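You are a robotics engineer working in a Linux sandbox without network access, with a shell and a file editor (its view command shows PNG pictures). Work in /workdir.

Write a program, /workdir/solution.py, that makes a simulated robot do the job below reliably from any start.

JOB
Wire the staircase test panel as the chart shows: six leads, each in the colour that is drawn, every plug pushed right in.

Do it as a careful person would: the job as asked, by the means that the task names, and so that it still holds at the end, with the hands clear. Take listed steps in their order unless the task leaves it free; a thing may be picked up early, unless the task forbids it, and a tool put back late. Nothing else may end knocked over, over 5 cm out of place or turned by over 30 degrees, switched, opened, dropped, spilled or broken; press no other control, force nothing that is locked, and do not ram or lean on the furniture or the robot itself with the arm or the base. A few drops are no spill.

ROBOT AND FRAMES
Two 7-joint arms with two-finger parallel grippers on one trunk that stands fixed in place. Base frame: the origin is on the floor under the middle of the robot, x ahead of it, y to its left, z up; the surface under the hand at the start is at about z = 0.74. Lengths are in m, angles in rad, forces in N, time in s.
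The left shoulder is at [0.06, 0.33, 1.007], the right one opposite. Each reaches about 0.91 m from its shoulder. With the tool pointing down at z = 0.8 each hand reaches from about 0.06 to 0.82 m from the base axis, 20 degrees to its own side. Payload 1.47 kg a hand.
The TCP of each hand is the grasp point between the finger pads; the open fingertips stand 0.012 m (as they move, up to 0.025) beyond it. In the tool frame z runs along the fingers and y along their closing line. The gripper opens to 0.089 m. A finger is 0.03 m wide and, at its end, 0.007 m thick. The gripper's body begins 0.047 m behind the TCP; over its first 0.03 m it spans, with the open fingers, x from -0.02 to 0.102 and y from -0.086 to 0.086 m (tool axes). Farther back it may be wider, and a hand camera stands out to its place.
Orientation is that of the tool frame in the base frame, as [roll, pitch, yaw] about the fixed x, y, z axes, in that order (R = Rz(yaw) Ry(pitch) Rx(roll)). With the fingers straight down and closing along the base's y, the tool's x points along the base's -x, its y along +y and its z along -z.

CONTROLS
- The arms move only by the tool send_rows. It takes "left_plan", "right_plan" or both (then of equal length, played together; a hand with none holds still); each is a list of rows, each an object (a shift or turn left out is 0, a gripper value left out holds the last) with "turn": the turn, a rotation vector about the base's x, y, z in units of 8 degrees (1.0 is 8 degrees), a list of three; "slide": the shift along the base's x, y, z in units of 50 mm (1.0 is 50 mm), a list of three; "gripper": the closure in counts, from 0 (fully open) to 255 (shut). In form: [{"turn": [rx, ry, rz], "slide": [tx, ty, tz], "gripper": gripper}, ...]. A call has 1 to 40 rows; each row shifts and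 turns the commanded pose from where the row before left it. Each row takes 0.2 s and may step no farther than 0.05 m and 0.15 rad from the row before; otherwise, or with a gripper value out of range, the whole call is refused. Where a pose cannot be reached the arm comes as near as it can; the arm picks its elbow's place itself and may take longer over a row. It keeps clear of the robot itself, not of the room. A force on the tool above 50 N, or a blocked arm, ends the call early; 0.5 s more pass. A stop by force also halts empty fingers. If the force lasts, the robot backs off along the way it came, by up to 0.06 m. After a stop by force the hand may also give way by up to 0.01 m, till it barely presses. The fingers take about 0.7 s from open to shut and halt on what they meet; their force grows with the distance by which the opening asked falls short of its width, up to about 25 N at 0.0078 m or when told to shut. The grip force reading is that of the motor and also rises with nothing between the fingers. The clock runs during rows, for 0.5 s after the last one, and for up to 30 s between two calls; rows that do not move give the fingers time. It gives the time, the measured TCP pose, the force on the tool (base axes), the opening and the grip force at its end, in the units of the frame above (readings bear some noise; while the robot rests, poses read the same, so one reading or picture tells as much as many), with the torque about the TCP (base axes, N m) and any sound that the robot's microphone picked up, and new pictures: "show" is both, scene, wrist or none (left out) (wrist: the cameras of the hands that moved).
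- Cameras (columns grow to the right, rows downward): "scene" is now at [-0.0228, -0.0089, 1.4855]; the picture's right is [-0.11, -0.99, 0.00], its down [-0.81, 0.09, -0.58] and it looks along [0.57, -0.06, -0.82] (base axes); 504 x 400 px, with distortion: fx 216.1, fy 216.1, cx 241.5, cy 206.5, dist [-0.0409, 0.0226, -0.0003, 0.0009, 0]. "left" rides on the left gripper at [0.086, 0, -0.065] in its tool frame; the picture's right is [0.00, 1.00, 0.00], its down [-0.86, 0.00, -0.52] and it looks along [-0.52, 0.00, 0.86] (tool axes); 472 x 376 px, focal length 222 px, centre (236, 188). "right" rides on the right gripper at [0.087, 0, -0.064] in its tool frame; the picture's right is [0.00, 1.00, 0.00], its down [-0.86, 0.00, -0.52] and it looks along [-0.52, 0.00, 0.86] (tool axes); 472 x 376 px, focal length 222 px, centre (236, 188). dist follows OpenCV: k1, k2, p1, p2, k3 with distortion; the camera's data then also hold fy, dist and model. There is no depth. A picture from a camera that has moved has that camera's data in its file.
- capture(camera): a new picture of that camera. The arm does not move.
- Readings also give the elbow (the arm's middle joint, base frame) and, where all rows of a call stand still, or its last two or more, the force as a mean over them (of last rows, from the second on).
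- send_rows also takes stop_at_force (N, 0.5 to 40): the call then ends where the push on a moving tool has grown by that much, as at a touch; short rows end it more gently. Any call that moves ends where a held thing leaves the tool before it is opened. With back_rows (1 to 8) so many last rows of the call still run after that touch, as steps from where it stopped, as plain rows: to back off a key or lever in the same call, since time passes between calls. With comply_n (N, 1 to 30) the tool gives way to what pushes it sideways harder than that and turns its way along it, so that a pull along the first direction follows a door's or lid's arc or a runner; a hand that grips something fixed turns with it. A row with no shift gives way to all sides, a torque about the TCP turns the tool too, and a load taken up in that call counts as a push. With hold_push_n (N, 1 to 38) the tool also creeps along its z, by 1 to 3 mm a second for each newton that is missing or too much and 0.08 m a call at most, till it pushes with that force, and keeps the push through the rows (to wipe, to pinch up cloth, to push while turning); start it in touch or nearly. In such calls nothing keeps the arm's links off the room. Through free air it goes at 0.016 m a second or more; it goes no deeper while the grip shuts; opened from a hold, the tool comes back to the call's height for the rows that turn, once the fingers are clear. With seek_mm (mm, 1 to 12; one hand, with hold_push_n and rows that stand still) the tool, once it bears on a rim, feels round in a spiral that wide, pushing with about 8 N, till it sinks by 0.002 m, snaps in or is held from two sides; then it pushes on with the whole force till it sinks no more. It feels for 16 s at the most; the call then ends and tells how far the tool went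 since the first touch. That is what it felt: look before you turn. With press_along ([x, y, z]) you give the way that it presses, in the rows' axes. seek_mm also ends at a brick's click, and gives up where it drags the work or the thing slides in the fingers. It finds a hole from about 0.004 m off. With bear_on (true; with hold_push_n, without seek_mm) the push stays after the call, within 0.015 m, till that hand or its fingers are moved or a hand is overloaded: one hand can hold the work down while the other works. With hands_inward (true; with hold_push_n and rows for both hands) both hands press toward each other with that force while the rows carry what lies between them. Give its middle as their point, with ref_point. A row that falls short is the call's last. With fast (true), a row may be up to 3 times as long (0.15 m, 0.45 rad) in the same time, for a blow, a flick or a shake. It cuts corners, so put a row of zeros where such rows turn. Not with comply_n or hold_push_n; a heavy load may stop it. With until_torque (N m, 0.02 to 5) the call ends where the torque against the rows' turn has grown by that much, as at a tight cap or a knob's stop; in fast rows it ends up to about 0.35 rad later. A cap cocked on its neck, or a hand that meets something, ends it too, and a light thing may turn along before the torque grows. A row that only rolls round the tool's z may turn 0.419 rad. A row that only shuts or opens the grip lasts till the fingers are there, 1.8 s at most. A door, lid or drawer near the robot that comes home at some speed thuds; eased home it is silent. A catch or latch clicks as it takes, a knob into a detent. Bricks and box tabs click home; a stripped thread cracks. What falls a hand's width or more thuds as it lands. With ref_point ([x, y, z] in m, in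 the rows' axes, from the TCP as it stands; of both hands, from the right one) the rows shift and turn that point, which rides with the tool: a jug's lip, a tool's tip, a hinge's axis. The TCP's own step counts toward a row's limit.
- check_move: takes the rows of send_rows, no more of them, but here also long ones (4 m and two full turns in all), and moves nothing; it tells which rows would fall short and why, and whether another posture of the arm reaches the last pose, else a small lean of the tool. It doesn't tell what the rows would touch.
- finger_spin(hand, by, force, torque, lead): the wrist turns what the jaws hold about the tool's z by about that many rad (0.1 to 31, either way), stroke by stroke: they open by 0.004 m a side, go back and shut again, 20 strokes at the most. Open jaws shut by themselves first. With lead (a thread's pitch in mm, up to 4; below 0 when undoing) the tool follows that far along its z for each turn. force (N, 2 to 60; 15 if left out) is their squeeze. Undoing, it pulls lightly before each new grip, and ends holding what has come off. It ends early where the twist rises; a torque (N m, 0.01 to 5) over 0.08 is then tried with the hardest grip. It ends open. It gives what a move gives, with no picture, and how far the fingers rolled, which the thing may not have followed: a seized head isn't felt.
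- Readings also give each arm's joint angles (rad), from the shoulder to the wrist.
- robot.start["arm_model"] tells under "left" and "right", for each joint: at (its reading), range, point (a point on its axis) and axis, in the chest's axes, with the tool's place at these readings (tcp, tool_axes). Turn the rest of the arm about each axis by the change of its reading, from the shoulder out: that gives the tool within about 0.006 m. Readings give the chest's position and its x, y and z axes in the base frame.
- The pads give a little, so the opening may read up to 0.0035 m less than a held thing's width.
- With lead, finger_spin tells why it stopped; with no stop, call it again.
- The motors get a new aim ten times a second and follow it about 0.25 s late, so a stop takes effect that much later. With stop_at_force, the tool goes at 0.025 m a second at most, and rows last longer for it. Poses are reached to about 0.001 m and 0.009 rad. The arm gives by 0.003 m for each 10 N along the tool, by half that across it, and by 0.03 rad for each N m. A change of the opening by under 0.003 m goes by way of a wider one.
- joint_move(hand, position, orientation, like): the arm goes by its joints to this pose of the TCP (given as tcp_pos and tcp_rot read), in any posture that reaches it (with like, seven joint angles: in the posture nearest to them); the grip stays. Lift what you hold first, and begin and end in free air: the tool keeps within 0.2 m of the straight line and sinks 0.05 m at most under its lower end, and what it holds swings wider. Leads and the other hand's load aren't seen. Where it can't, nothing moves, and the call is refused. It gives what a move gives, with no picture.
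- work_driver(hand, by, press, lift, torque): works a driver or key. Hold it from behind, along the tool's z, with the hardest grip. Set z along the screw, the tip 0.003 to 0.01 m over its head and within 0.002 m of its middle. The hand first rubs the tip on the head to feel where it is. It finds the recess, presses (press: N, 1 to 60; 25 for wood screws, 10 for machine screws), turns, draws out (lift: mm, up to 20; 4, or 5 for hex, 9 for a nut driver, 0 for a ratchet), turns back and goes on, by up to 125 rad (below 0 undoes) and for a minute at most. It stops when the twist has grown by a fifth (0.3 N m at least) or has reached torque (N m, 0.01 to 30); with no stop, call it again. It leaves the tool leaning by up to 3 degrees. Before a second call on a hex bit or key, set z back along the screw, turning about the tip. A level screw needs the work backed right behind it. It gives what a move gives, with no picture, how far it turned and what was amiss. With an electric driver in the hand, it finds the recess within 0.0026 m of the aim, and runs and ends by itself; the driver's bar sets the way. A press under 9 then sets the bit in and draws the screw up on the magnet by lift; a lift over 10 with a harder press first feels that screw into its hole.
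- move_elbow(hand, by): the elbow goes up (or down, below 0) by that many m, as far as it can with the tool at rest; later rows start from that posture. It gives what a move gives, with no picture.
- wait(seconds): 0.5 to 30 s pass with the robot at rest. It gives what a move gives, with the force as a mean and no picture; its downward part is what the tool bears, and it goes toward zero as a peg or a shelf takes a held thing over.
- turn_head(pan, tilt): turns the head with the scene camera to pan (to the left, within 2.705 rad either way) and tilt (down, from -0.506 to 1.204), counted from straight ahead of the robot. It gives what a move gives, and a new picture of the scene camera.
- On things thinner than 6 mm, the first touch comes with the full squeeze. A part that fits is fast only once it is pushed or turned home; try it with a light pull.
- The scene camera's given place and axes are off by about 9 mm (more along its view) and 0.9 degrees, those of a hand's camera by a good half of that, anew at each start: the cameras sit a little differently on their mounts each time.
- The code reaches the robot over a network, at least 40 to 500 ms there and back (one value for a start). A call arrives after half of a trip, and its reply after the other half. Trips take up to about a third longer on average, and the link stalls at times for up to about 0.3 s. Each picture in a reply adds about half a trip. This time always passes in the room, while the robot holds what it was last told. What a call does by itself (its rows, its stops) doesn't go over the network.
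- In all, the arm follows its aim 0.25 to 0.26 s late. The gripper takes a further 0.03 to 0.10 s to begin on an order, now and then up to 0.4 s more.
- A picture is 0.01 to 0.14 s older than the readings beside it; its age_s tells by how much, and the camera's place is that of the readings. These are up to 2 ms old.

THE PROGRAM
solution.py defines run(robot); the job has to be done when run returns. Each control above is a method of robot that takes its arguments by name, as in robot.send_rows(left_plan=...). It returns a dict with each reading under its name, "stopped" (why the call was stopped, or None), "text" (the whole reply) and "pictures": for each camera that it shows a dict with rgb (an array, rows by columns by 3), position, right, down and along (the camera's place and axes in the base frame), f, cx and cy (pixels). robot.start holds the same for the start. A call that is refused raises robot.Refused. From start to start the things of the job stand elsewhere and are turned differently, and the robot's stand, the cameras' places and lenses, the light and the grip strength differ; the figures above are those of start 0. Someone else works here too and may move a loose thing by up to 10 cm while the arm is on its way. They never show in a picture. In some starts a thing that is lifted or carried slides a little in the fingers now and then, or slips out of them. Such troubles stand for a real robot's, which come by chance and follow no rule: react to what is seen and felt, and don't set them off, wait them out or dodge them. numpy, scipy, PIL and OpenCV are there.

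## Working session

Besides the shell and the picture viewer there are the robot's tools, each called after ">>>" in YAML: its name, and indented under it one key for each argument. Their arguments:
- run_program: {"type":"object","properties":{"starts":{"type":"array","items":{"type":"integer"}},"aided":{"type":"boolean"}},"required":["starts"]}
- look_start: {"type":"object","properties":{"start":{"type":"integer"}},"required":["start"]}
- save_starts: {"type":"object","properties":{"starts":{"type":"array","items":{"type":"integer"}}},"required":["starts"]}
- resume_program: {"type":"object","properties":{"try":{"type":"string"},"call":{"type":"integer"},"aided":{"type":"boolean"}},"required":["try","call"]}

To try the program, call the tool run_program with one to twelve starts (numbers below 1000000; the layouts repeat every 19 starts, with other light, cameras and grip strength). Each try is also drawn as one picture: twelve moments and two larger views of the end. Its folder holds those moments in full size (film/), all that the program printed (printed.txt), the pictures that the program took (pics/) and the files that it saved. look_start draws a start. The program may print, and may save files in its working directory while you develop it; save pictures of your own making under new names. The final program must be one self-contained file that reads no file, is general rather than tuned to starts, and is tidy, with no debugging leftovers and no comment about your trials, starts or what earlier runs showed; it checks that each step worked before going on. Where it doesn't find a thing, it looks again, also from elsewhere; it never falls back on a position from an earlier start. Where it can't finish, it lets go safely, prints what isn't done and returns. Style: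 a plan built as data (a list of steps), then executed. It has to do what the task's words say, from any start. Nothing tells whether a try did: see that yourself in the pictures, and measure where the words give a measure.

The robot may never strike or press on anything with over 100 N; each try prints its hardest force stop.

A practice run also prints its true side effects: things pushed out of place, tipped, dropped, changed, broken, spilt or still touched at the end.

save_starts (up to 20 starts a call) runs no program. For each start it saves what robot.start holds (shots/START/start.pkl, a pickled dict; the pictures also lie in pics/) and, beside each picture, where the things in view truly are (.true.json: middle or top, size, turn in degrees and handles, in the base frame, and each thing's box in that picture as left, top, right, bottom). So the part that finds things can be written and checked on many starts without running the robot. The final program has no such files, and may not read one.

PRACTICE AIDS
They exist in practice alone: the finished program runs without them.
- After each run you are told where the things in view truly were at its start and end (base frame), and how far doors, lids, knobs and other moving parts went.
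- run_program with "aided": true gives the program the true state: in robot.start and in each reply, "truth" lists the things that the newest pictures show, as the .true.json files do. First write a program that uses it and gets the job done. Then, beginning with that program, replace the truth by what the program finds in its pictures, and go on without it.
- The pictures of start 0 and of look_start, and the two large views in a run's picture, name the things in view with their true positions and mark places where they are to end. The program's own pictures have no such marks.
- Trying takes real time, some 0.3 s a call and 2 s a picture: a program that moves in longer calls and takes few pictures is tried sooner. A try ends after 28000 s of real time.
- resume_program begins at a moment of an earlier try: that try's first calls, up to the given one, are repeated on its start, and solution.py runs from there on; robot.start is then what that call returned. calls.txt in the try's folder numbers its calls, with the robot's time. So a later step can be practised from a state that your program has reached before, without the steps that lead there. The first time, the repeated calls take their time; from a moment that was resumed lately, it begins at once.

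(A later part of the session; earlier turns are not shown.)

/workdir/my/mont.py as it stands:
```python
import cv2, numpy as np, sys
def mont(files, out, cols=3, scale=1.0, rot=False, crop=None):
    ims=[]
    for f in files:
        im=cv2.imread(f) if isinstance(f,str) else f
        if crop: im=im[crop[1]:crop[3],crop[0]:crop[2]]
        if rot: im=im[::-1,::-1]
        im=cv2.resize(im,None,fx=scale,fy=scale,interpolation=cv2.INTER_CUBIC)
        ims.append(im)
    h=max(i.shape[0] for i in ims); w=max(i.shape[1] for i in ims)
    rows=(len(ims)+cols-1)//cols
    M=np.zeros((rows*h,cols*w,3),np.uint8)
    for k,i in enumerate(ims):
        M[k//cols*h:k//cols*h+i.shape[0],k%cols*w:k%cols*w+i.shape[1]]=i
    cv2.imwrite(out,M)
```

View /workdir/my/a.png

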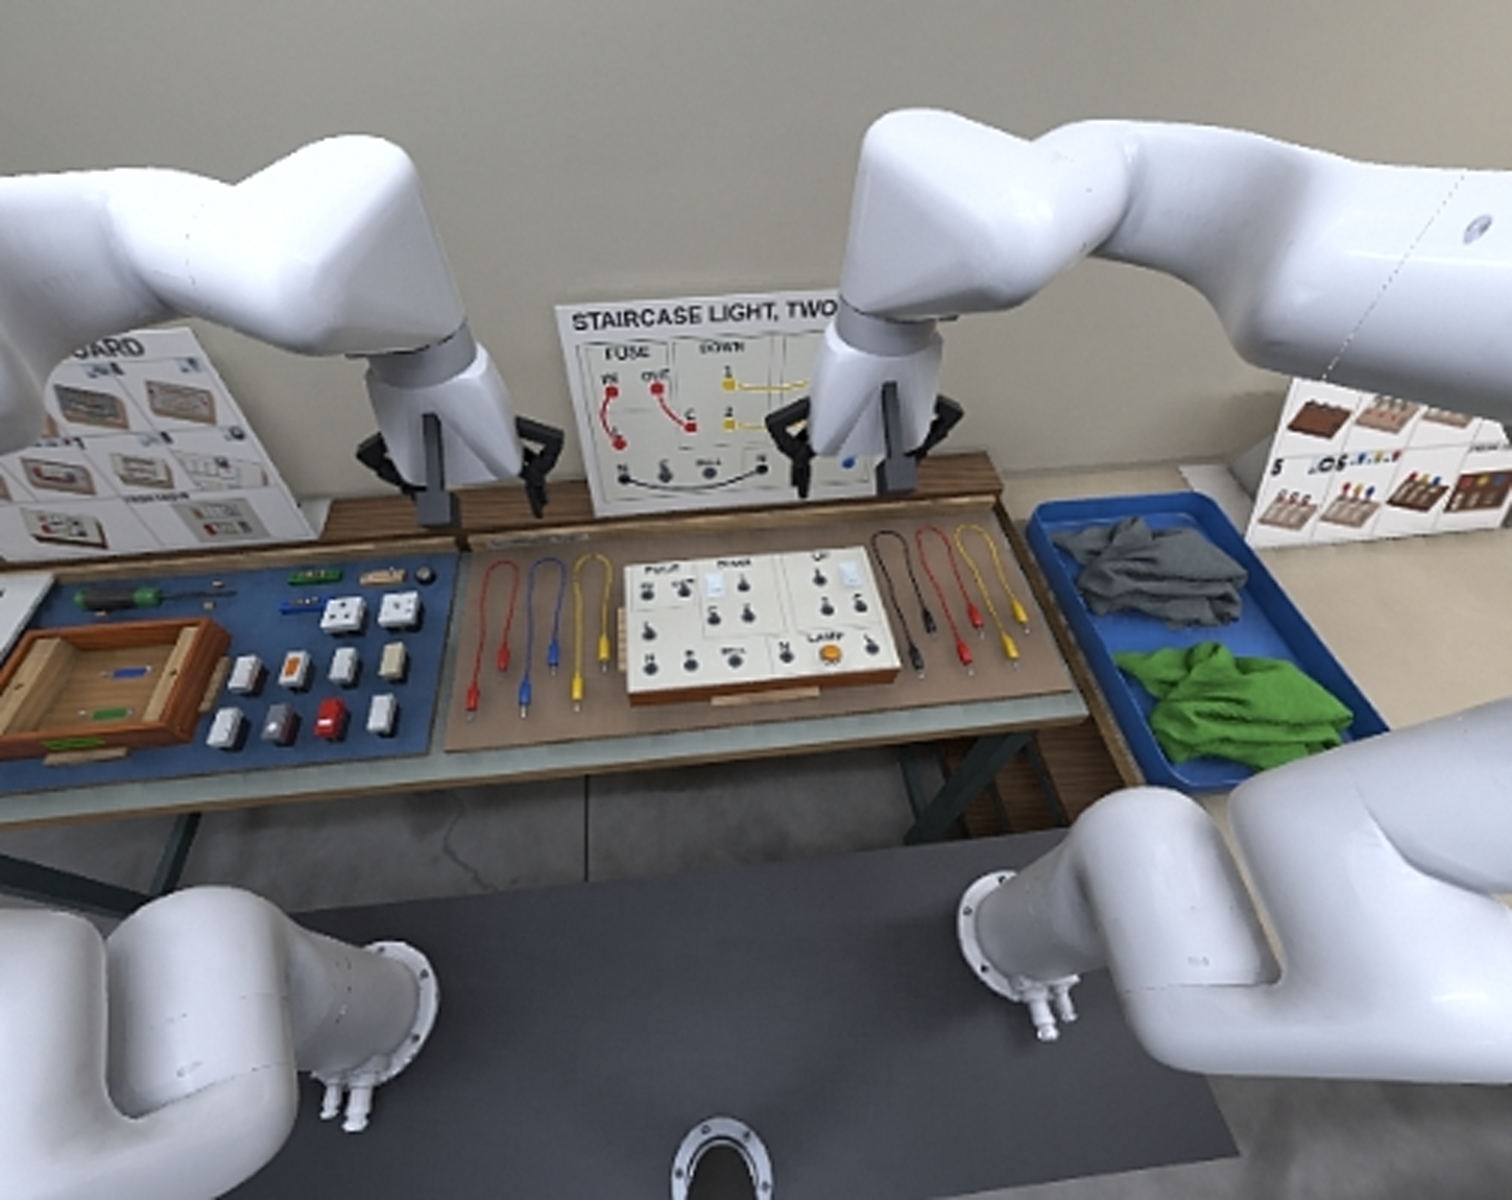

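View /workdir/my/b.png

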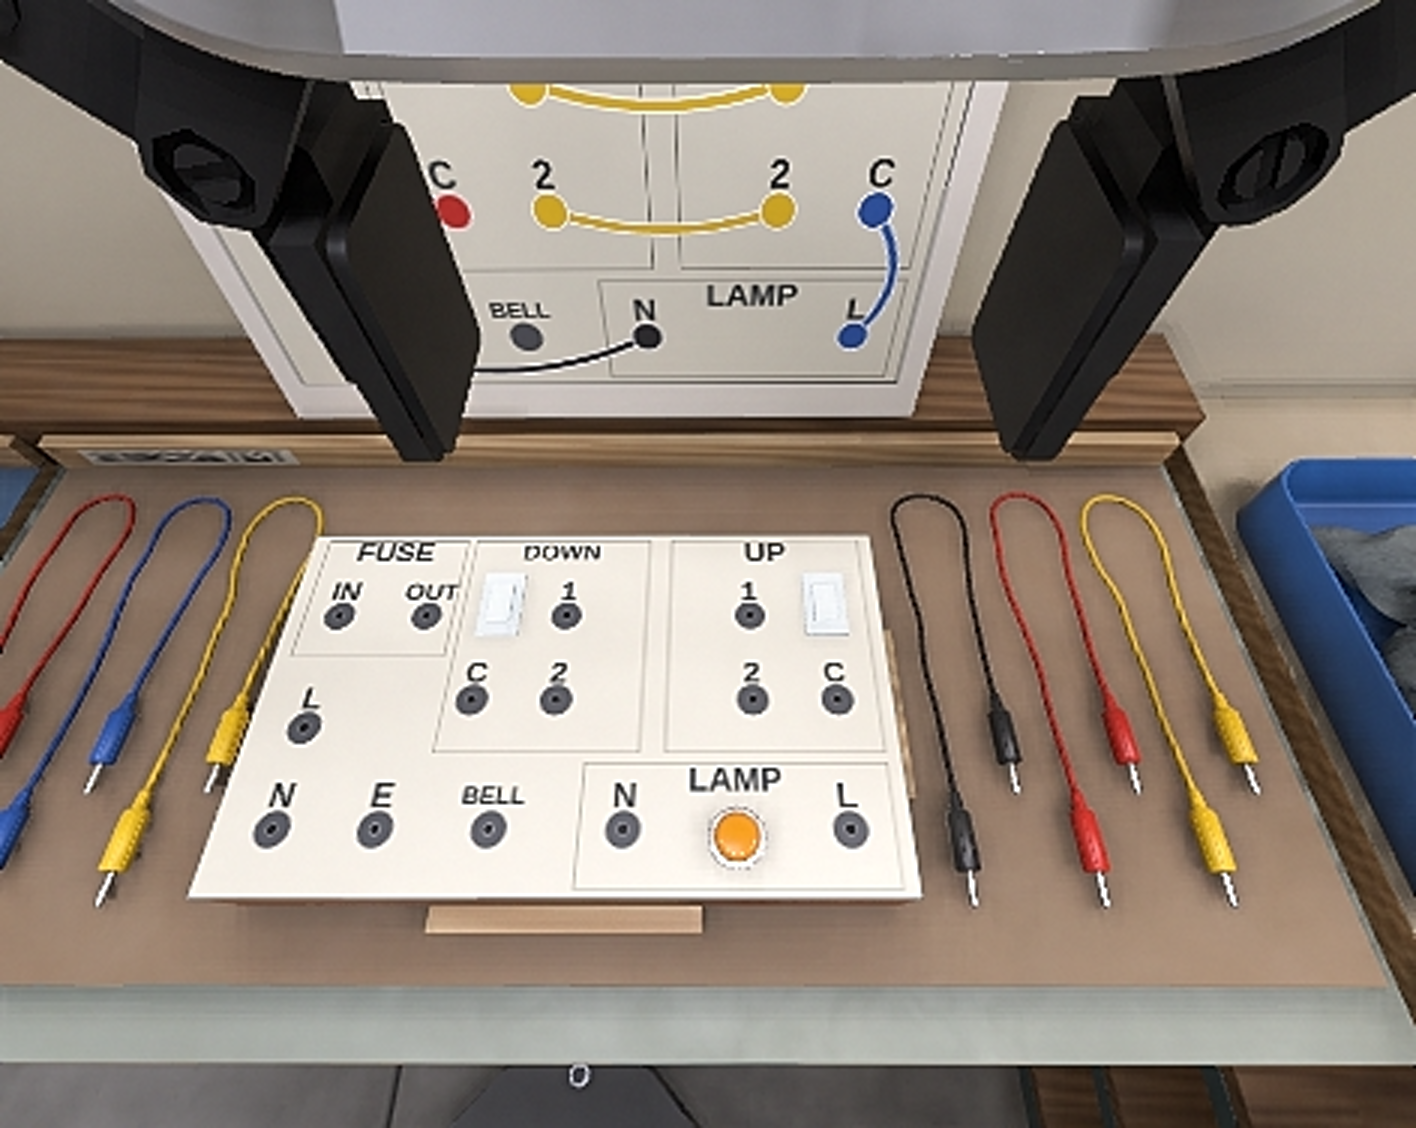

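View /workdir/my/c.png

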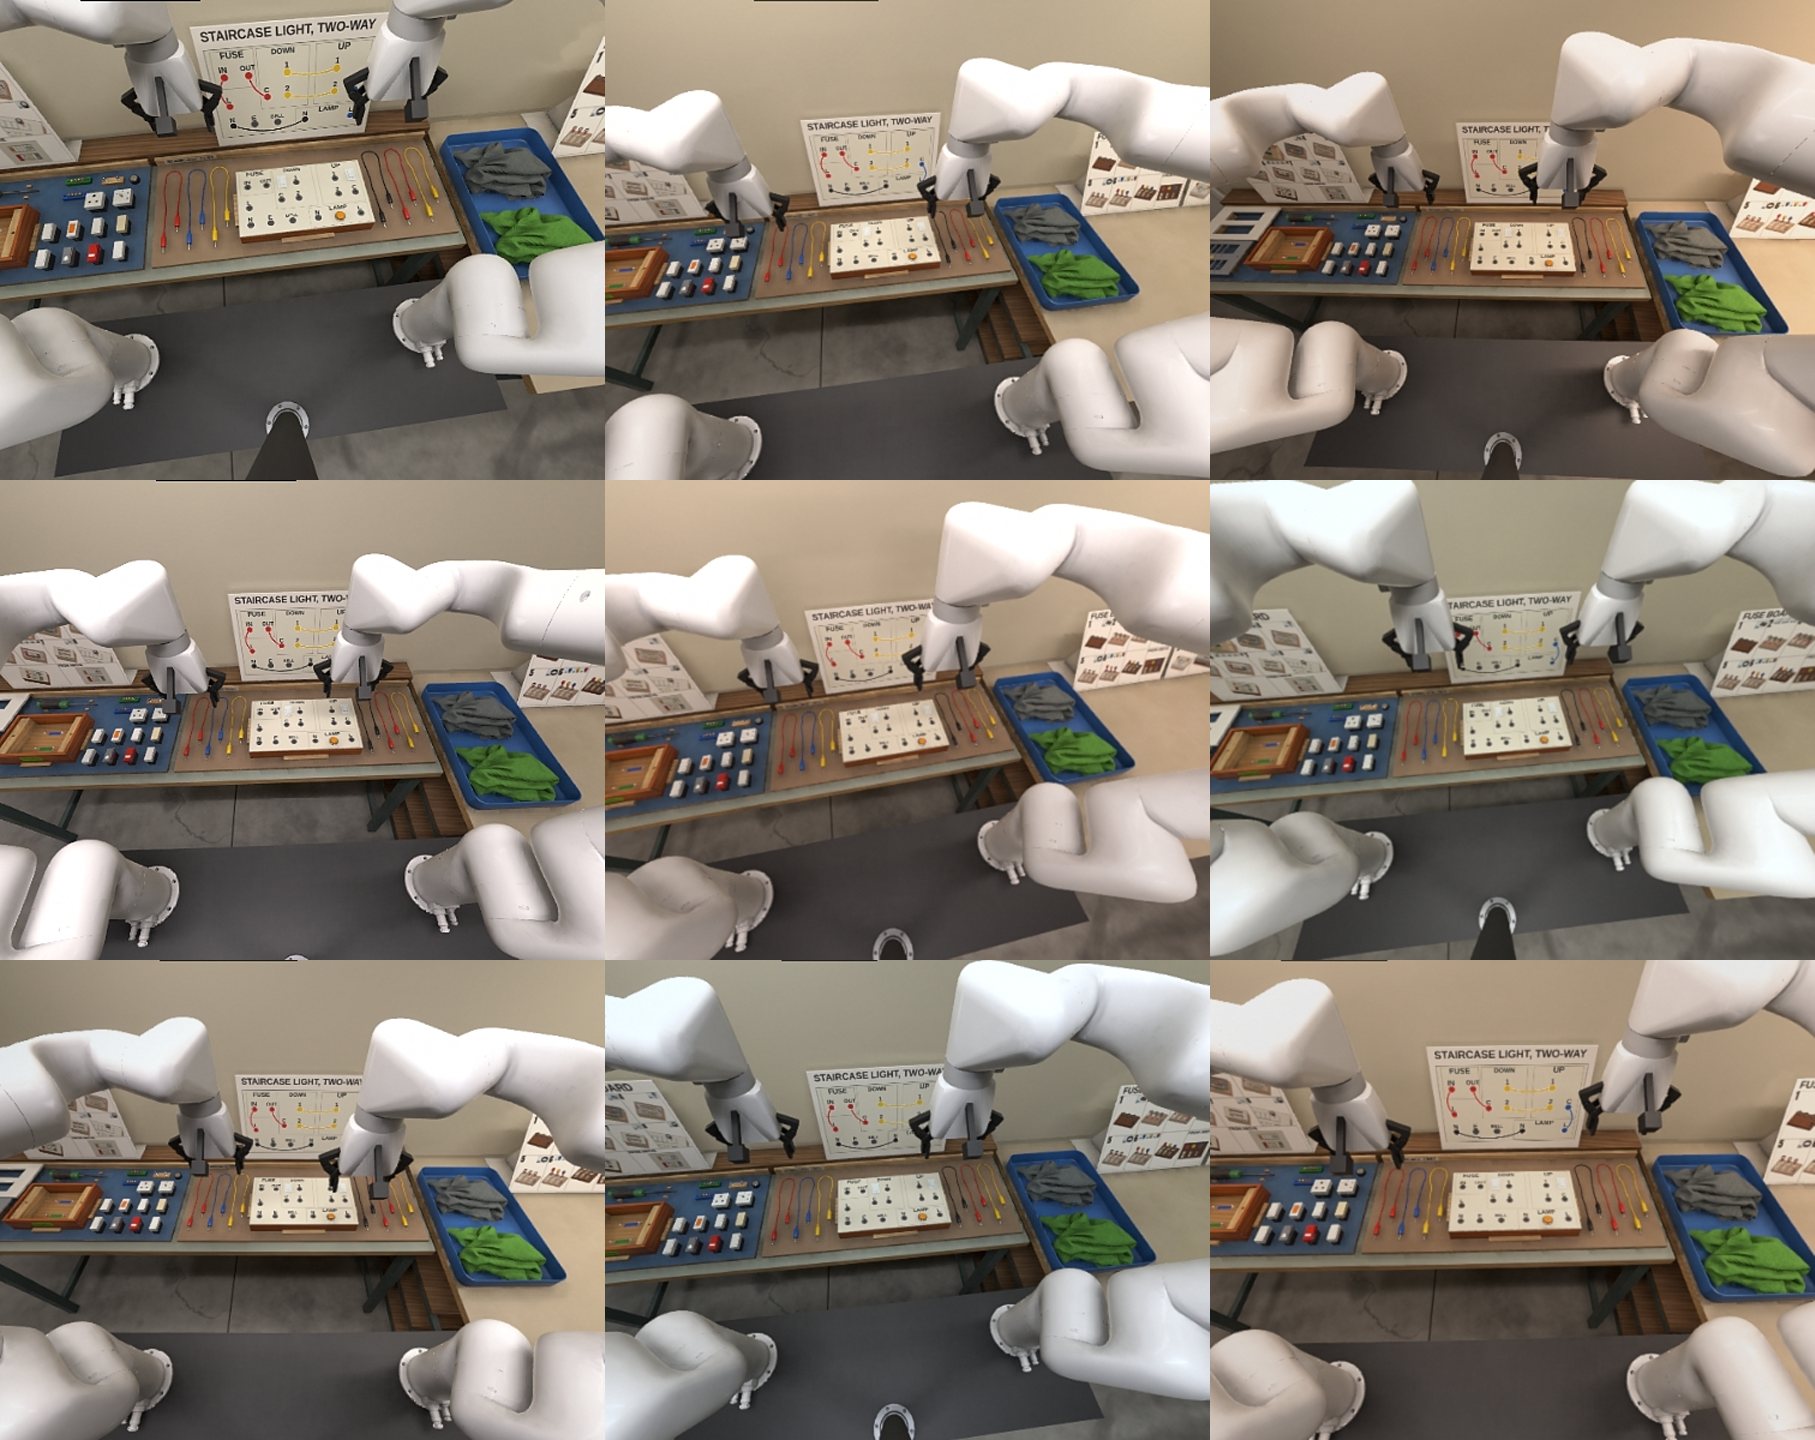

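View /workdir/my/d.png

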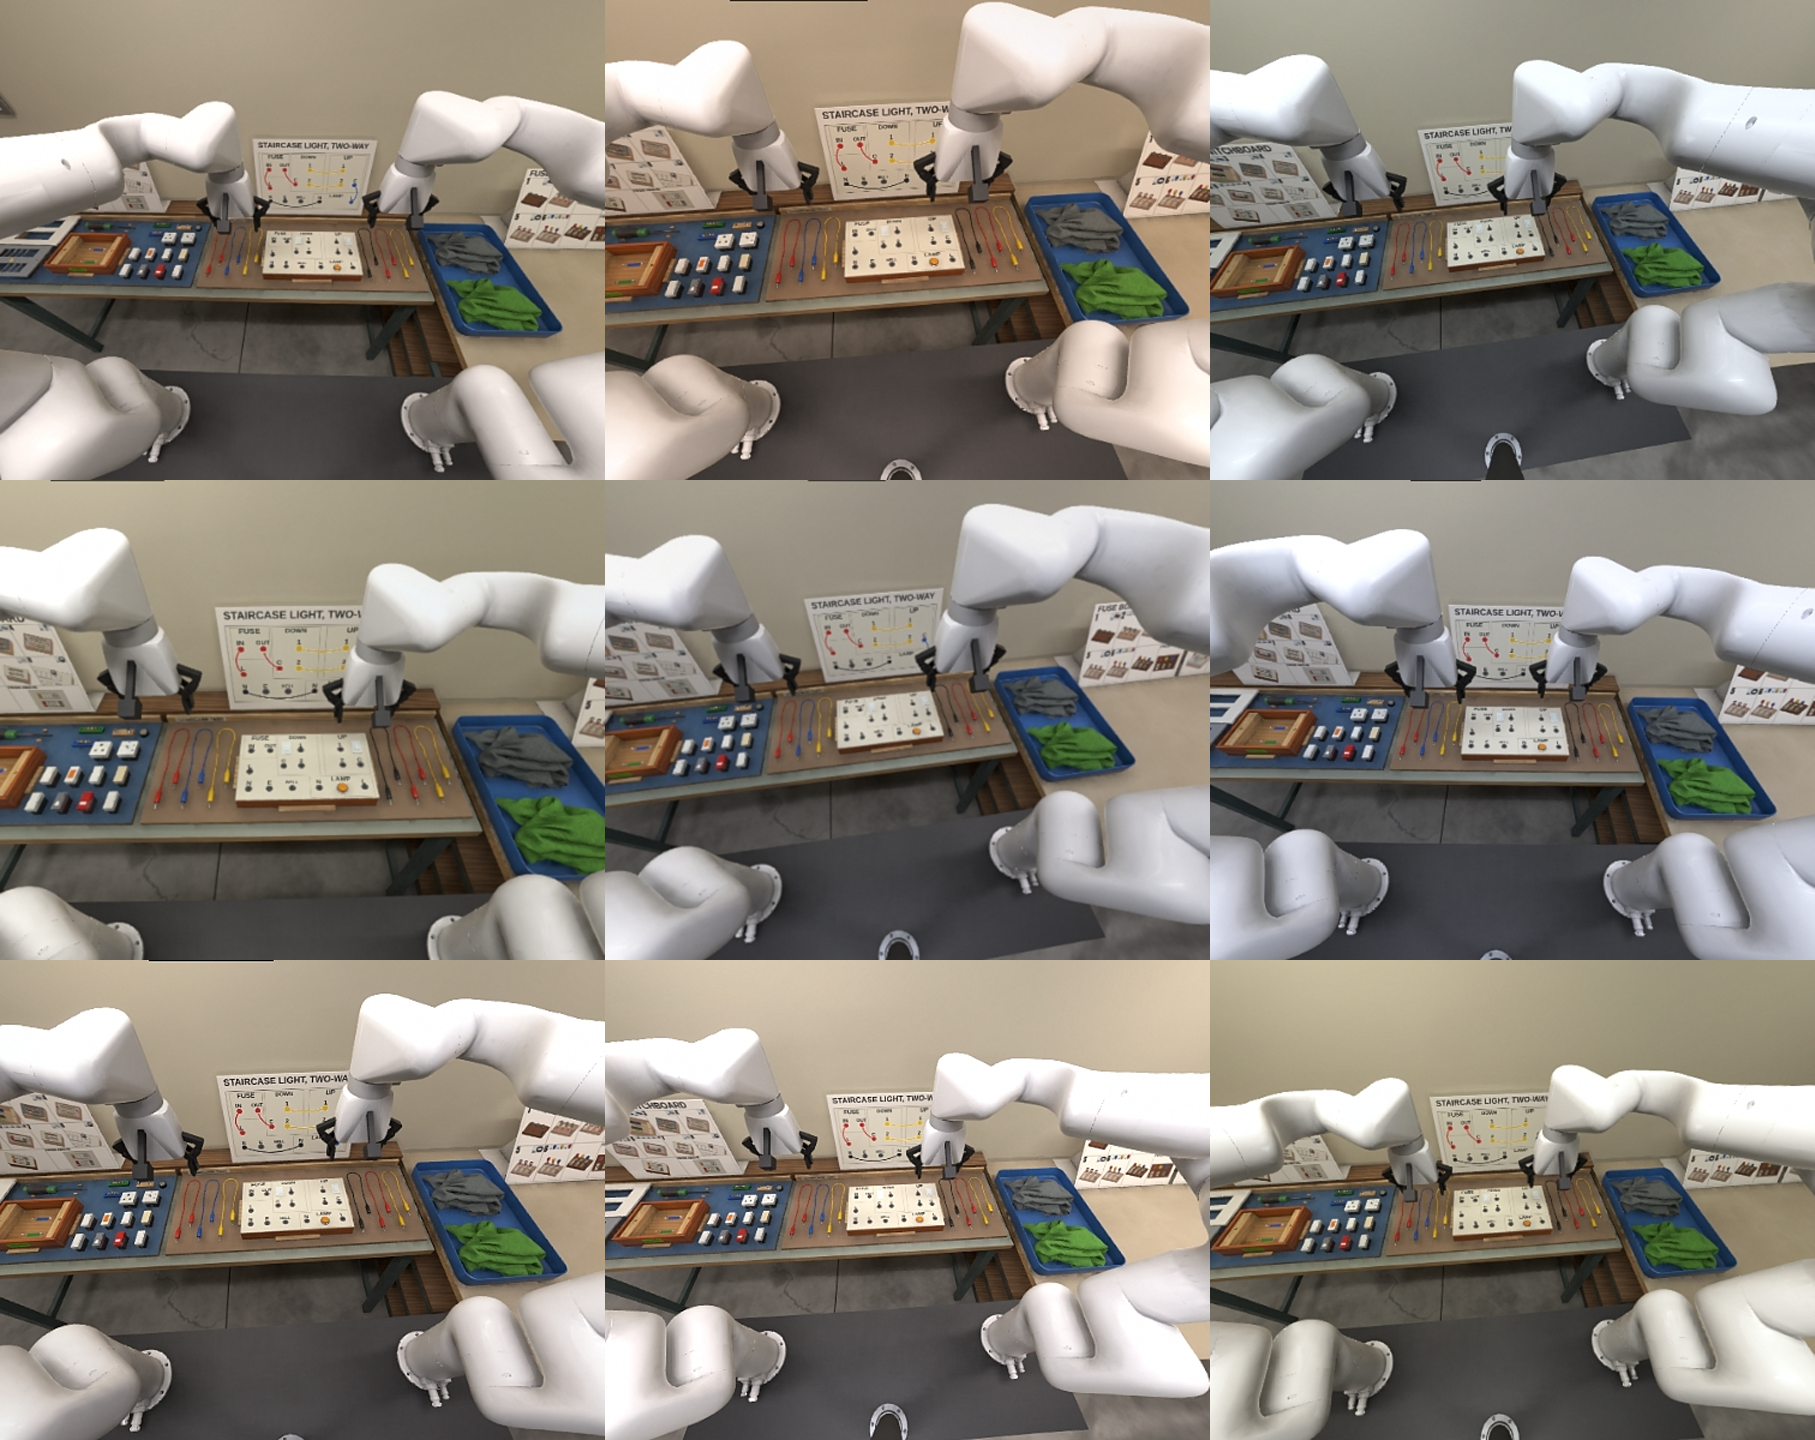

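```bash
cd /workdir; python3 -c "
import json,pickle
names=set()
for s in range(19):
    T={}
    for c in ['scene','left','right']:
        for t in json.load(open(f'shots/{s}/pics/000_{c}.true.json'))['things']:
            T[(t['name'],tuple(t.get('centre',t.get('top',()))))]=t
            names.add(t['name'])
    P=sorted([(k[1][1],k[1][0],k[1][2],k[0][:3],t['yaw']) for k,t in T.items() if 'plug' in k[0]],reverse=True)
    print(s,' '.join(f'{p[3]}({p[1]:.3f},{p[0]:.3f},{p[4]:.0f})' for p in P), set(p[2] for p in P))
    d=pickle.load(open(f'shots/{s}/start.pkl','rb'))
    print('    ',[ (c,p['f'],p['rgb'].shape[:2], p.get('dist')) for c,p in d['pictures'].items() if c!='scene'], d['left_tcp_pos'], d['right_tcp_pos'])
print(names)
"
```

```text
0 red(0.393,0.264,-90) red(0.448,0.230,-90) blu(0.393,0.198,-90) blu(0.448,0.164,-90) yel(0.393,0.132,-90) yel(0.448,0.098,-90) red(0.394,-0.376,-90) red(0.449,-0.410,-90) yel(0.394,-0.440,-90) yel(0.449,-0.474,-90) {0.758}
     [('right', 221.7, (376, 472), None), ('left', 221.7, (376, 472), None)] [0.4327, 0.1645, 1.0559] [0.4263, -0.1802, 1.061]
1 red(0.343,0.264,-90) red(0.398,0.230,-90) blu(0.343,0.198,-90) blu(0.398,0.164,-90) yel(0.343,0.132,-90) yel(0.398,0.098,-90) red(0.344,-0.376,-90) red(0.399,-0.410,-90) yel(0.344,-0.440,-90) yel(0.399,-0.474,-90) {0.758}
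     [('right', 221.7, (376, 472), None), ('left', 221.7, (376, 472), None)] [0.4443, 0.1295, 1.0338] [0.3943, -0.2424, 1.0649]
2 red(0.493,0.314,-90) red(0.548,0.280,-90) blu(0.493,0.248,-90) blu(0.548,0.214,-90) yel(0.493,0.182,-90) yel(0.548,0.148,-90) red(0.494,-0.326,-90) red(0.549,-0.360,-90) yel(0.494,-0.390,-90) yel(0.549,-0.424,-90) {0.758}
     [('right', 221.7, (376, 472), None), ('left', 221.7, (376, 472), None)] [0.4552, 0.2336, 1.0218] [0.4156, -0.2034, 1.0618]
3 red(0.394,0.314,-90) red(0.449,0.280,-90) blu(0.394,0.248,-90) blu(0.449,0.214,-90) yel(0.394,0.182,-90) yel(0.449,0.148,-90) red(0.394,-0.326,-90) red(0.449,-0.360,-90) yel(0.394,-0.390,-90) yel(0.449,-0.424,-90) {0.758}
     [('right', 221.7, (376, 472), None), ('left', 221.7, (376, 472), None)] [0.4387, 0.2437, 1.0361] [0.3752, -0.1118, 1.102]
4 red(0.443,0.314,-90) red(0.498,0.280,-90) blu(0.443,0.248,-90) blu(0.498,0.214,-90) yel(0.443,0.182,-90) yel(0.498,0.148,-90) red(0.444,-0.326,-90) red(0.499,-0.360,-90) yel(0.444,-0.390,-90) yel(0.499,-0.424,-90) {0.758}
     [('right', 221.7, (376, 472), None), ('left', 221.7, (376, 472), None)] [0.4125, 0.2102, 1.0272] [0.4394, -0.1455, 1.0178]
5 red(0.394,0.264,-90) red(0.449,0.230,-90) blu(0.394,0.198,-90) blu(0.449,0.164,-90) yel(0.394,0.132,-90) yel(0.449,0.098,-90) red(0.394,-0.376,-90) red(0.449,-0.410,-90) yel(0.394,-0.440,-90) yel(0.449,-0.474,-90) {0.758}
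     [('right', 221.7, (376, 472), None), ('left', 221.7, (376, 472), None)] [0.4376, 0.1504, 1.0377] [0.3439, -0.1873, 1.1086]
6 red(0.343,0.264,-90) red(0.398,0.230,-90) blu(0.343,0.198,-90) blu(0.398,0.164,-90) yel(0.343,0.132,-90) yel(0.398,0.098,-90) red(0.344,-0.376,-90) red(0.399,-0.410,-90) yel(0.344,-0.440,-90) yel(0.399,-0.474,-90) {0.758}
     [('right', 221.7, (376, 472), None), ('left', 221.7, (376, 472), None)] [0.3827, 0.0831, 1.1095] [0.3831, -0.2594, 1.0986]
7 red(0.493,0.314,-90) red(0.548,0.280,-90) blu(0.493,0.248,-90) blu(0.548,0.214,-90) yel(0.493,0.182,-90) yel(0.548,0.148,-90) red(0.494,-0.326,-90) red(0.549,-0.360,-90) yel(0.494,-0.390,-90) yel(0.549,-0.424,-90) {0.758}
     [('right', 221.7, (376, 472), None), ('left', 221.7, (376, 472), None)] [0.4362, 0.1546, 1.0634] [0.3639, -0.1448, 1.0861]
8 red(0.394,0.314,-90) red(0.449,0.280,-90) blu(0.394,0.248,-90) blu(0.449,0.214,-90) yel(0.394,0.182,-90) yel(0.449,0.148,-90) red(0.394,-0.326,-90) red(0.449,-0.360,-90) yel(0.394,-0.390,-90) yel(0.449,-0.424,-90) {0.758}
     [('right', 221.7, (376, 472), None), ('left', 221.7, (376, 472), None)] [0.4094, 0.2159, 1.0832] [0.3573, -0.1602, 1.106]
9 red(0.443,0.314,-90) red(0.498,0.280,-90) blu(0.443,0.248,-90) blu(0.498,0.214,-90) yel(0.443,0.182,-90) yel(0.498,0.148,-90) red(0.444,-0.326,-90) red(0.499,-0.360,-90) yel(0.444,-0.390,-90) yel(0.499,-0.424,-90) {0.758}
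     [('right', 221.7, (376, 472), None), ('left', 221.7, (376, 472), None)] [0.4067, 0.2209, 1.0578] [0.448, -0.235, 1.095]
10 red(0.493,0.314,-90) red(0.548,0.280,-90) blu(0.493,0.248,-90) blu(0.548,0.214,-90) yel(0.493,0.182,-90) yel(0.548,0.148,-90) red(0.494,-0.326,-90) red(0.549,-0.360,-90) yel(0.494,-0.390,-90) yel(0.549,-0.424,-90) {0.758}
     [('right', 221.7, (376, 472), None), ('left', 221.7, (376, 472), None)] [0.4367, 0.1534, 1.048] [0.437, -0.2295, 1.0683]
11 red(0.393,0.314,-90) red(0.448,0.280,-90) blu(0.393,0.248,-90) blu(0.448,0.214,-90) yel(0.393,0.182,-90) yel(0.448,0.148,-90) red(0.394,-0.326,-90) red(0.449,-0.360,-90) yel(0.394,-0.390,-90) yel(0.449,-0.424,-90) {0.758}
     [('right', 221.7, (376, 472), None), ('left', 221.7, (376, 472), None)] [0.4172, 0.2007, 1.0561] [0.363, -0.1469, 1.1002]
12 red(0.443,0.314,-90) red(0.498,0.280,-90) blu(0.443,0.248,-90) blu(0.498,0.214,-90) yel(0.443,0.182,-90) yel(0.498,0.148,-90) red(0.444,-0.326,-90) red(0.499,-0.360,-90) yel(0.444,-0.390,-90) yel(0.499,-0.424,-90) {0.758}
     [('right', 221.7, (376, 472), None), ('left', 221.7, (376, 472), None)] [0.4064, 0.2212, 1.0988] [0.3729, -0.1195, 1.0871]
13 red(0.393,0.314,-90) red(0.448,0.280,-90) blu(0.393,0.248,-90) blu(0.448,0.214,-90) yel(0.393,0.182,-90) yel(0.448,0.148,-90) red(0.394,-0.326,-90) red(0.449,-0.360,-90) yel(0.394,-0.390,-90) yel(0.449,-0.424,-90) {0.758}
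     [('right', 221.7, (376, 472), None), ('left', 221.7, (376, 472), None)] [0.4087, 0.2171, 1.0646] [0.4338, -0.1609, 1.0083]
14 red(0.444,0.314,-90) red(0.499,0.280,-90) blu(0.444,0.248,-90) blu(0.499,0.214,-90) yel(0.444,0.182,-90) yel(0.499,0.148,-90) red(0.444,-0.326,-90) red(0.499,-0.360,-90) yel(0.444,-0.390,-90) yel(0.499,-0.424,-90) {0.758}
     [('right', 221.7, (376, 472), None), ('left', 221.7, (376, 472), None)] [0.4121, 0.2107, 1.0721] [0.3469, -0.1816, 1.1053]
15 red(0.443,0.314,-90) red(0.498,0.280,-90) blu(0.443,0.248,-90) blu(0.498,0.214,-90) yel(0.443,0.182,-90) yel(0.498,0.148,-90) red(0.444,-0.326,-90) red(0.499,-0.360,-90) yel(0.444,-0.390,-90) yel(0.499,-0.424,-90) {0.758}
     [('right', 221.7, (376, 472), None), ('left', 221.7, (376, 472), None)] [0.3695, 0.1298, 1.0983] [0.4376, -0.1509, 1.0484]
16 red(0.443,0.314,-90) red(0.498,0.280,-90) blu(0.443,0.248,-90) blu(0.498,0.214,-90) yel(0.443,0.182,-90) yel(0.498,0.148,-90) red(0.444,-0.326,-90) red(0.499,-0.360,-90) yel(0.444,-0.390,-90) yel(0.499,-0.424,-90) {0.758}
     [('right', 221.7, (376, 472), None), ('left', 221.7, (376, 472), None)] [0.4067, 0.2207, 1.0744] [0.43, -0.1714, 1.0761]
17 red(0.443,0.314,-90) red(0.498,0.280,-90) blu(0.443,0.248,-90) blu(0.498,0.214,-90) yel(0.443,0.182,-90) yel(0.498,0.148,-90) red(0.444,-0.326,-90) red(0.499,-0.360,-90) yel(0.444,-0.390,-90) yel(0.499,-0.424,-90) {0.758}
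     [('right', 221.7, (376, 472), None), ('left', 221.7, (376, 472), None)] [0.4466, 0.2183, 1.0754] [0.4333, -0.163, 1.0347]
18 red(0.443,0.314,-90) red(0.498,0.280,-90) blu(0.443,0.248,-90) blu(0.498,0.214,-90) yel(0.443,0.182,-90) yel(0.498,0.148,-90) red(0.444,-0.326,-90) red(0.499,-0.360,-90) yel(0.444,-0.390,-90) yel(0.499,-0.424,-90) {0.758}
     [('right', 221.7, (376, 472), None), ('left', 221.7, (376, 472), None)] [0.4346, 0.159, 1.0056] [0.4279, -0.1763, 1.0199]
{'red test lead', 'blue plug', 'yellow plug', 'red plug', 'blue test lead', 'yellow test lead', 'black test lead'}
```

```bash
cd /workdir; cat > my/base.py <<'E'
import pickle, time
import numpy as np
from scipy.spatial.transform import Rotation as Rot
R0=np.diag([-1.,1.,-1.])
def ori(a,yaw=0,roll=0):
    return Rot.from_euler('z',yaw,degrees=True).as_matrix()@Rot.from_euler('x',roll,degrees=True).as_matrix()@Rot.from_euler('y',a,degrees=True).as_matrix()@R0
class Bot:
    def __init__(s,robot):
        s.r=robot; s.last=robot.start; s.log=[]; s.n=0
    def note(s,rep,tag):
        s.last={**s.last,**rep}; s.n+=1
        s.log.append((tag,rep))
        return rep
    def pose(s,h):
        return np.array(s.last[h+'_tcp_pos']),Rot.from_euler('xyz',s.last[h+'_tcp_rot']).as_matrix()
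    def rows(s,h,p,R,n=None,grip=None,step=0.04):
        p0,Rr=s.pose(h)
        if p is None:p=p0
        if R is None:R=Rr
        dp=np.array(p)-p0; rv=Rot.from_matrix(R@Rr.T).as_rotvec()
        m=max(1,int(np.ceil(np.linalg.norm(dp)/step)),int(np.ceil(np.linalg.norm(rv)/0.13)))
        if n is None: n=m
        row={'slide':(dp/n/0.05).tolist(),'turn':(np.degrees(rv)/n/8).tolist()}
        if grip is not None: row['gripper']=grip
        return [dict(row) for _ in range(n)]
    def move(s,h,p=None,R=None,grip=None,tag='',step=0.04,still=0,**kw):
        rows=s.rows(h,p,R,grip=grip,step=step)+[{}for _ in range(still)]
        rep=s.note(s.r.send_rows(**{h+'_plan':rows},**kw),tag)
        s.say(h,tag,p)
        return rep
    def say(s,h,tag,p=None):
        rep=s.last
        print(s.n,tag,'t',rep['time_s'],'want',None if p is None else np.round(p,4),'got',rep[h+'_tcp_pos'],rep[h+'_tcp_rot'],'F',rep[h+'_force'],'w',rep[h+'_grip_width'],rep[h+'_gripper_force'],'stop',rep['stopped'])
    def save(s):
        pickle.dump(s.log,open('log.pkl','wb'))
CAM=np.array([0.086,0,-0.065])
def camat(c,R): return np.array(c)-R@CAM
E
cat my/base.py > solution.py; cat >> solution.py <<'E'
def run(robot):
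    b=Bot(robot)
    t0=time.time()
    try:
        b.move('left',[0.42,0.30,1.0],ori(20),tag='park')
        for c,a,yaw in [((0.47,-0.1,1.02),31,0),((0.40,-0.1,0.98),15,0),((0.44,-0.02,0.95),25,20),((0.44,-0.19,0.95),25,-20),((0.46,-0.1,0.97),25,80)]:
            R=ori(a,yaw); r=b.move('right',camat(c,R),R,tag='panel',show='wrist',still=1)
        print(r['text'])
        R=ori(31); b.move('right',camat((0.43,-0.39,0.98),R),R,tag='plugs',show='wrist',still=1)
        R=ori(45); b.move('right',[0.40,-0.376,0.80],R,tag='plug',show='wrist',still=1,grip=160)
        b.move('right',[0.40,-0.35,0.80],ori(0),tag='over',grip=255,still=3)
        b.move('right',[0.37,-0.345,0.785],ori(0),tag='over')
        r=b.move('right',[0.37,-0.345,0.745],ori(0),tag='touch',stop_at_force=3,step=0.002)
        print(r['text'])
        b.move('right',[0.37,-0.345,0.90],ori(0),tag='up')
        b.move('right',[0.45,-0.10,0.92],ori(0),tag='show',grip=220)
        R=ori(-50,-90); b.move('left',camat((0.42,0.12,0.97),R),R,tag='side',show='both',still=1)
        b.move('right',[0.42,-0.10,0.92],ori(0,90),tag='show',grip=220)
        b.note(robot.capture(camera='left'),'front')
        b.move('right',[0.42,-0.10,0.92],ori(0,90),tag='show',grip=170,still=3)
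        b.note(robot.capture(camera='left'),'front')
        print(robot.check_move(right_plan=[{'slide':[8,0,0]}]))
    finally:
        b.save(); print('real',time.time()-t0)
E
```

```text
(no output)
```

>>> run_program:
  starts: [0]
  aided: true

```text
start 0: the program ran to its end; ended at 37 s after 19 calls; force stops 0; side effects: none; picture: runs/003_start0/film.png
truly, at the start (base frame, m): red test lead middle [0.538, 0.25, 0.754]; red plug middle [0.393, 0.264, 0.758], turned -90.0 degrees; red plug middle [0.448, 0.23, 0.758], turned -90.0 degrees; red test lead middle [0.539, -0.39, 0.754]; red plug middle [0.394, -0.376, 0.758], turned -90.0 degrees; red plug middle [0.449, -0.41, 0.758], turned -90.0 degrees; yellow test lead middle [0.538, 0.118, 0.754]; yellow plug middle [0.393, 0.132, 0.758], turned -90.0 degrees; yellow plug middle [0.448, 0.098, 0.758], turned -90.0 degrees; yellow test lead middle [0.538, -0.454, 0.754]; yellow plug middle [0.394, -0.44, 0.758], turned -90.0 degrees; yellow plug middle [0.449, -0.474, 0.758], turned -90.0 degrees; blue test lead middle [0.538, 0.184, 0.754]; blue plug middle [0.393, 0.198, 0.758], turned -90.0 degrees; blue plug middle [0.448, 0.164, 0.758], turned -90.0 degrees; black test lead middle [0.539, -0.324, 0.754]
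truly, at the end (base frame, m): red test lead middle [0.538, 0.25, 0.754]; red plug middle [0.393, 0.264, 0.758], turned -90.0 degrees; red plug middle [0.448, 0.23, 0.758], turned -90.0 degrees; red test lead middle [0.539, -0.39, 0.754]; red plug middle [0.394, -0.376, 0.758], turned -90.0 degrees; red plug middle [0.449, -0.41, 0.758], turned -90.0 degrees; yellow test lead middle [0.538, 0.118, 0.754]; yellow plug middle [0.393, 0.132, 0.758], turned -90.0 degrees; yellow plug middle [0.448, 0.098, 0.758], turned -90.0 degrees; yellow test lead middle [0.538, -0.454, 0.754]; yellow plug middle [0.394, -0.44, 0.758], turned -90.0 degrees; yellow plug middle [0.449, -0.474, 0.758], turned -90.0 degrees; blue test lead middle [0.538, 0.184, 0.754]; blue plug middle [0.393, 0.198, 0.758], turned -90.0 degrees; blue plug middle [0.448, 0.164, 0.758], turned -90.0 degrees; black test lead middle [0.539, -0.324, 0.754]
orners': [[0.42, 0.264, 0.758], [0.62, 0.232, 0.754], [0.62, 0.26, 0.754], [0.42, 0.264, 0.758]], 'top_z': 0.758}, {'name': 'red plug', 'centre': [0.393, 0.264, 0.758], 'size': [0.012, 0.012, 0.057], 'yaw': -90.0, 'tilt': 90, 'foot_top_z': [0.752, 0.764]}, {'name': 'red plug', 'centre': [0.448, 0.23, 0.758], 'size': [0.012, 0.012, 0.057], 'yaw': -90.0, 'tilt': 90, 'foot_top_z': [0.752, 0.764]}, {'name': 'red test lead', 'centre': [0.539, -0.39, 0.754], 'corners': [[0.42, -0.376, 0.758], [0.62, -0.408, 0.754], [0.62, -0.38, 0.754], [0.42, -0.376, 0.758]], 'top_z': 0.758}, {'name': 'red plug', 'centre': [0.394, -0.376, 0.758], 'size': [0.012, 0.012, 0.057], 'yaw': -90.0, 'tilt': 90, 'foot_top_z': [0.752, 0.764]}, {'name': 'red plug', 'centre': [0.449, -0.41, 0.758], 'size': [0.012, 0.012, 0.057], 'yaw': -90.0, 'tilt': 90, 'foot_top_z': [0.752, 0.764]}, {'name':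 'yellow test lead', 'centre': [0.538, 0.118, 0.754], 'corners': [[0.42, 0.132, 0.758], [0.42, 0.132, 0.758], [0.615, 0.099, 0.754], [0.617, 0.13, 0.754]], 'top_z': 0.758}, {'name': 'yellow plug', 'centre': [0.393, 0.132, 0.758], 'size': [0.012, 0.012, 0.057], 'yaw': -90.0, 'tilt': 90, 'foot_top_z': [0.752, 0.764]}, {'name': 'yellow plug', 'centre': [0.448, 0.098, 0.758], 'size': [0.012, 0.012, 0.057], 'yaw': -90.0, 'tilt': 90, 'foot_top_z': [0.752, 0.764]}, {'name': 'yellow test lead', 'centre': [0.538, -0.454, 0.754], 'corners': [[0.42, -0.44, 0.758], [0.42, -0.44, 0.758], [0.615, -0.473, 0.754], [0.617, -0.442, 0.754]], 'top_z': 0.758}, {'name': 'yellow plug', 'centre': [0.394, -0.44, 0.758], 'size': [0.012, 0.012, 0.057], 'yaw': -90.0, 'tilt': 90, 'foot_top_z': [0.752, 0.764]}, {'name': 'yellow plug', 'centre': [0.449, -0.474, 0.758], 'size': [0.012, 0.012, 0.057], 'yaw': -90.0, 'tilt': 90, 'foot_top_z': [0.752, 0.764]}, {'name': 'blue test lead', 'centre': [0.538, 0.184, 0.754], 'corners': [[0.42, 0.198, 0.758], [0.616, 0.164, 0.754], [0.617, 0.196, 0.754], [0.42, 0.198, 0.758]], 'top_z': 0.758}, {'name': 'blue plug', 'centre': [0.393, 0.198, 0.758], 'size': [0.012, 0.012, 0.057], 'yaw': -90.0, 'tilt': 90, 'foot_top_z': [0.752, 0.764]}, {'name': 'blue plug', 'centre': [0.448, 0.164, 0.758], 'size': [0.012, 0.012, 0.057], 'yaw': -90.0, 'tilt': 90, 'foot_top_z': [0.752, 0.764]}, {'name': 'black test lead', 'centre': [0.539, -0.324, 0.754], 'corners': [[0.42, -0.31, 0.758], [0.42, -0.31, 0.758], [0.617, -0.345, 0.754], [0.619, -0.31, 0.754]], 'top_z': 0.758}], 'pictures': {}}
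real 24.652626752853394
```

```bash
cd /workdir; cut -c1-260 runs/003_start0/printed.txt; ls runs/003_start0 runs/003_start0/pics | grep -v json | tr '\n' ' '; head -c 600 runs/003_start0/calls.txt; python3 -c "
import sys,glob; sys.path.insert(0,'my')
from mont import *
f=sorted(glob.glob('runs/003_start0/pics/*.png'))[3:]
mont(f,'my/a.png',4,1)
"
```

```text
1 park t 1.4 want [0.42 0.3  1.  ] got [0.4199, 0.2999, 1.0002] [-3.138, -0.347, 3.142] F [0.2, 0.4, 0.1] w 0.0887 0.0 stop None
2 panel t 3.4 want [ 0.5102 -0.1     0.92  ] got [0.5105, -0.1004, 0.9196] [-3.141, -0.543, 3.138] F [-0.2, 0.2, 0.4] w 0.0888 0.0 stop None
3 panel t 5.0 want [ 0.4662 -0.1     0.895 ] got [0.4666, -0.0999, 0.896] [3.138, -0.26, -3.138] F [-0.7, -0.5, -0.4] w 0.0888 0.0 stop None
4 panel t 6.6 want [ 0.4874 -0.0027  0.8547] got [0.4876, -0.0044, 0.8547] [3.141, -0.436, -2.789] F [-0.4, 0.4, -0.4] w 0.0888 0.2 stop None
5 panel t 8.8 want [ 0.4874 -0.2073  0.8547] got [0.4883, -0.2056, 0.853] [-3.14, -0.438, 2.787] F [0.0, -0.5, -0.7] w 0.0888 0.1 stop None
6 panel t 12.8 want [ 0.4688 -0.0503  0.8747] got [0.4668, -0.0537, 0.876] [-3.14, -0.435, -1.773] F [-0.7, -0.1, 0.3] w 0.0888 0.0 stop None
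time_s: 12.8
left_tcp_pos: [0.4189, 0.3, 1.0001]
left_tcp_rot: [3.141, -0.346, 3.141]
left_force: [0.6, -0.4, 0.1]
left_wrist_torque: [0.0, -0.01, 0.01]
left_grip_width: 0.0887
left_gripper_force: 0.1
left_joint angles: [1.073, -0.169, -0.942, 2.018, -0.082, 1.567, -2.965]
left_elbow: [0.0878, 0.3667, 1.3007]
right_tcp_pos: [0.4668, -0.0537, 0.876]
right_tcp_rot: [-3.14, -0.435, -1.773]
right_force: [-0.7, -0.1, 0.3]
right_wrist_torque: [-0.03, -0.03, -0.04]
right_grip_width: 0.0888
right_gripper_force: 0.0
right_joint angles: [-0.171, 1.581, 1.899, 1.602, -1.538, 2.334, -3.061]
right_elbow: [0.3588, -0.3329, 1.021]
right joints allow a turn about the tool's z of: [6.109, 0.0]
chest position: [0.0001, -0.0001, 1.0072]
chest axes: [[1.0, 0.0, 0.0], [0.0, 1.0, 0.0], [0.0, 0.0, 1.0]]
head pan, tilt: [-0.112, 0.956]
7 plugs t 16.1 want [ 0.4702 -0.39    0.88  ] got [0.47, -0.3897, 0.8805] [3.14, -0.541, 3.137] F [-0.4, -0.2, -0.6] w 0.0888 0.0 stop None
8 plug t 17.7 want [ 0.4   -0.376  0.8  ] got [0.4001, -0.3751, 0.7989] [-3.136, -0.789, -3.141] F [-0.4, 0.0, 0.1] w 0.0333 0.0 stop None
9 over t 20.5 want [ 0.4  -0.35  0.8 ] got [0.4013, -0.3506, 0.8015] [3.142, 0.002, -3.138] F [-0.3, 0.7, -0.1] w 0.0003 18.3 stop None
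10 over t 21.6 want [ 0.37  -0.345  0.785] got [0.3705, -0.3451, 0.786] [3.142, 0.002, -3.14] F [-0.7, 0.0, -0.2] w 0.0003 18.9 stop None
11 touch t 23.6 want [ 0.37  -0.345  0.745] got [0.3701, -0.3449, 0.7763] [3.142, 0.002, -3.14] F [-1.2, 0.3, 0.6] w 0.0003 19.2 stop stopped in row 7 (right hand): the force on the tool changed by as much as was asked; the commanded pose now lies on the row's
time_s: 23.6
left_tcp_pos: [0.4189, 0.2999, 1.0001]
left_tcp_rot: [3.141, -0.346, 3.141]
left_force: [-0.2, -0.6, 0.3]
left_wrist_torque: [0.02, 0.03, 0.0]
left_grip_width: 0.0887
left_gripper_force: 0.0
left_joint angles: [1.073, -0.169, -0.942, 2.018, -0.082, 1.567, -2.965]
left_elbow: [0.0878, 0.3667, 1.3007]
right_tcp_pos: [0.3701, -0.3449, 0.7763]
right_tcp_rot: [3.142, 0.002, -3.14]
right_force: [-1.2, 0.3, 0.6]
right_wrist_torque: [0.01, -0.01, 0.03]
right_grip_width: 0.0003
right_gripper_force: 19.2
right_joint angles: [-1.766, 1.709, 1.641, 2.683, -1.571, 1.724, -2.232]
right_elbow: [0.0544, -0.6245, 0.9712]
right joints allow a turn about the tool's z of: [5.236, -0.698]
chest position: [0.0001, -0.0001, 1.0072]
chest axes: [[1.0, 0.0, 0.0], [0.0, 1.0, 0.0], [0.0, 0.0, 1.0]]
head pan, tilt: [-0.112, 0.956]
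stopped in row 7 (right hand): the force on the tool changed by as much as was asked; the commanded pose now lies on the row's line, as far along as the tool got
12 up t 25.1 want [ 0.37  -0.345  0.9  ] got [0.3702, -0.3439, 0.8995] [3.14, -0.002, 3.136] F [1.0, 0.5, 0.2] w 0.0003 18.7 stop None
13 show t 27.2 want [ 0.45 -0.1   0.92] got [0.4487, -0.1009, 0.9203] [3.14, 0.0, 3.142] F [0.4, -0.5, 0.0] w 0.0119 0.2 stop None
14 side t 30.9 want [0.42   0.0149 0.9941] got [0.4182, 0.0503, 0.9964] [-2.983, 0.722, 1.873] F [0.1, -0.1, -0.3] w 0.0887 0.0 stop None
15 show t 34.5 want [ 0.42 -0.1   0.92] got [0.4229, -0.1007, 0.9196] [-3.138, 0.0, -1.691] F [0.8, -0.7, -0.7] w 0.0119 0.1 stop None
17 show t 36.3 want [ 0.42 -0.1   0.92] got [0.423, -0.1008, 0.9196] [-3.136, -0.002, -1.691] F [-0.5, 0.1, -0.2] w 0.0301 0.0 stop None
{'stopped': None, 'text': 'right hand would fall short: row 1 (row 1: joint 7 at its end (1 is at the shoulder); short by 0.399 m and 0.0 rad; no clear posture reaches the last pose from here)', 'right hand would fall short': 'row 1 (row 1: joint 7 at its end 
real 24.652626752853394
runs/003_start0: calls.txt film film.png log.pkl pics printed.txt solution.py  runs/003_start0/pics: 000_left.png 000_right.png 000_scene.png 002_right.png 003_right.png 004_right.png 006_right.png 007_right.png 009_right.png 010_right.png 018_left.png 018_scene.png 020_left.png 023_left.png 1 1.4 s send_rows
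2 3.4 s send_rows
3 5.0 s send_rows
4 6.6 s send_rows
5 8.8 s send_rows
6 12.8 s send_rows
7 16.1 s send_rows
8 17.7 s send_rows
9 20.5 s send_rows
10 21.6 s send_rows
11 23.6 s send_rows
12 25.1 s send_rows
13 27.2 s send_rows
14 30.9 s send_rows
15 34.5 s send_rows
16 34.7 s capture
17 36.3 s send_rows
18 36.5 s capture
19 36.8 s check_move
```

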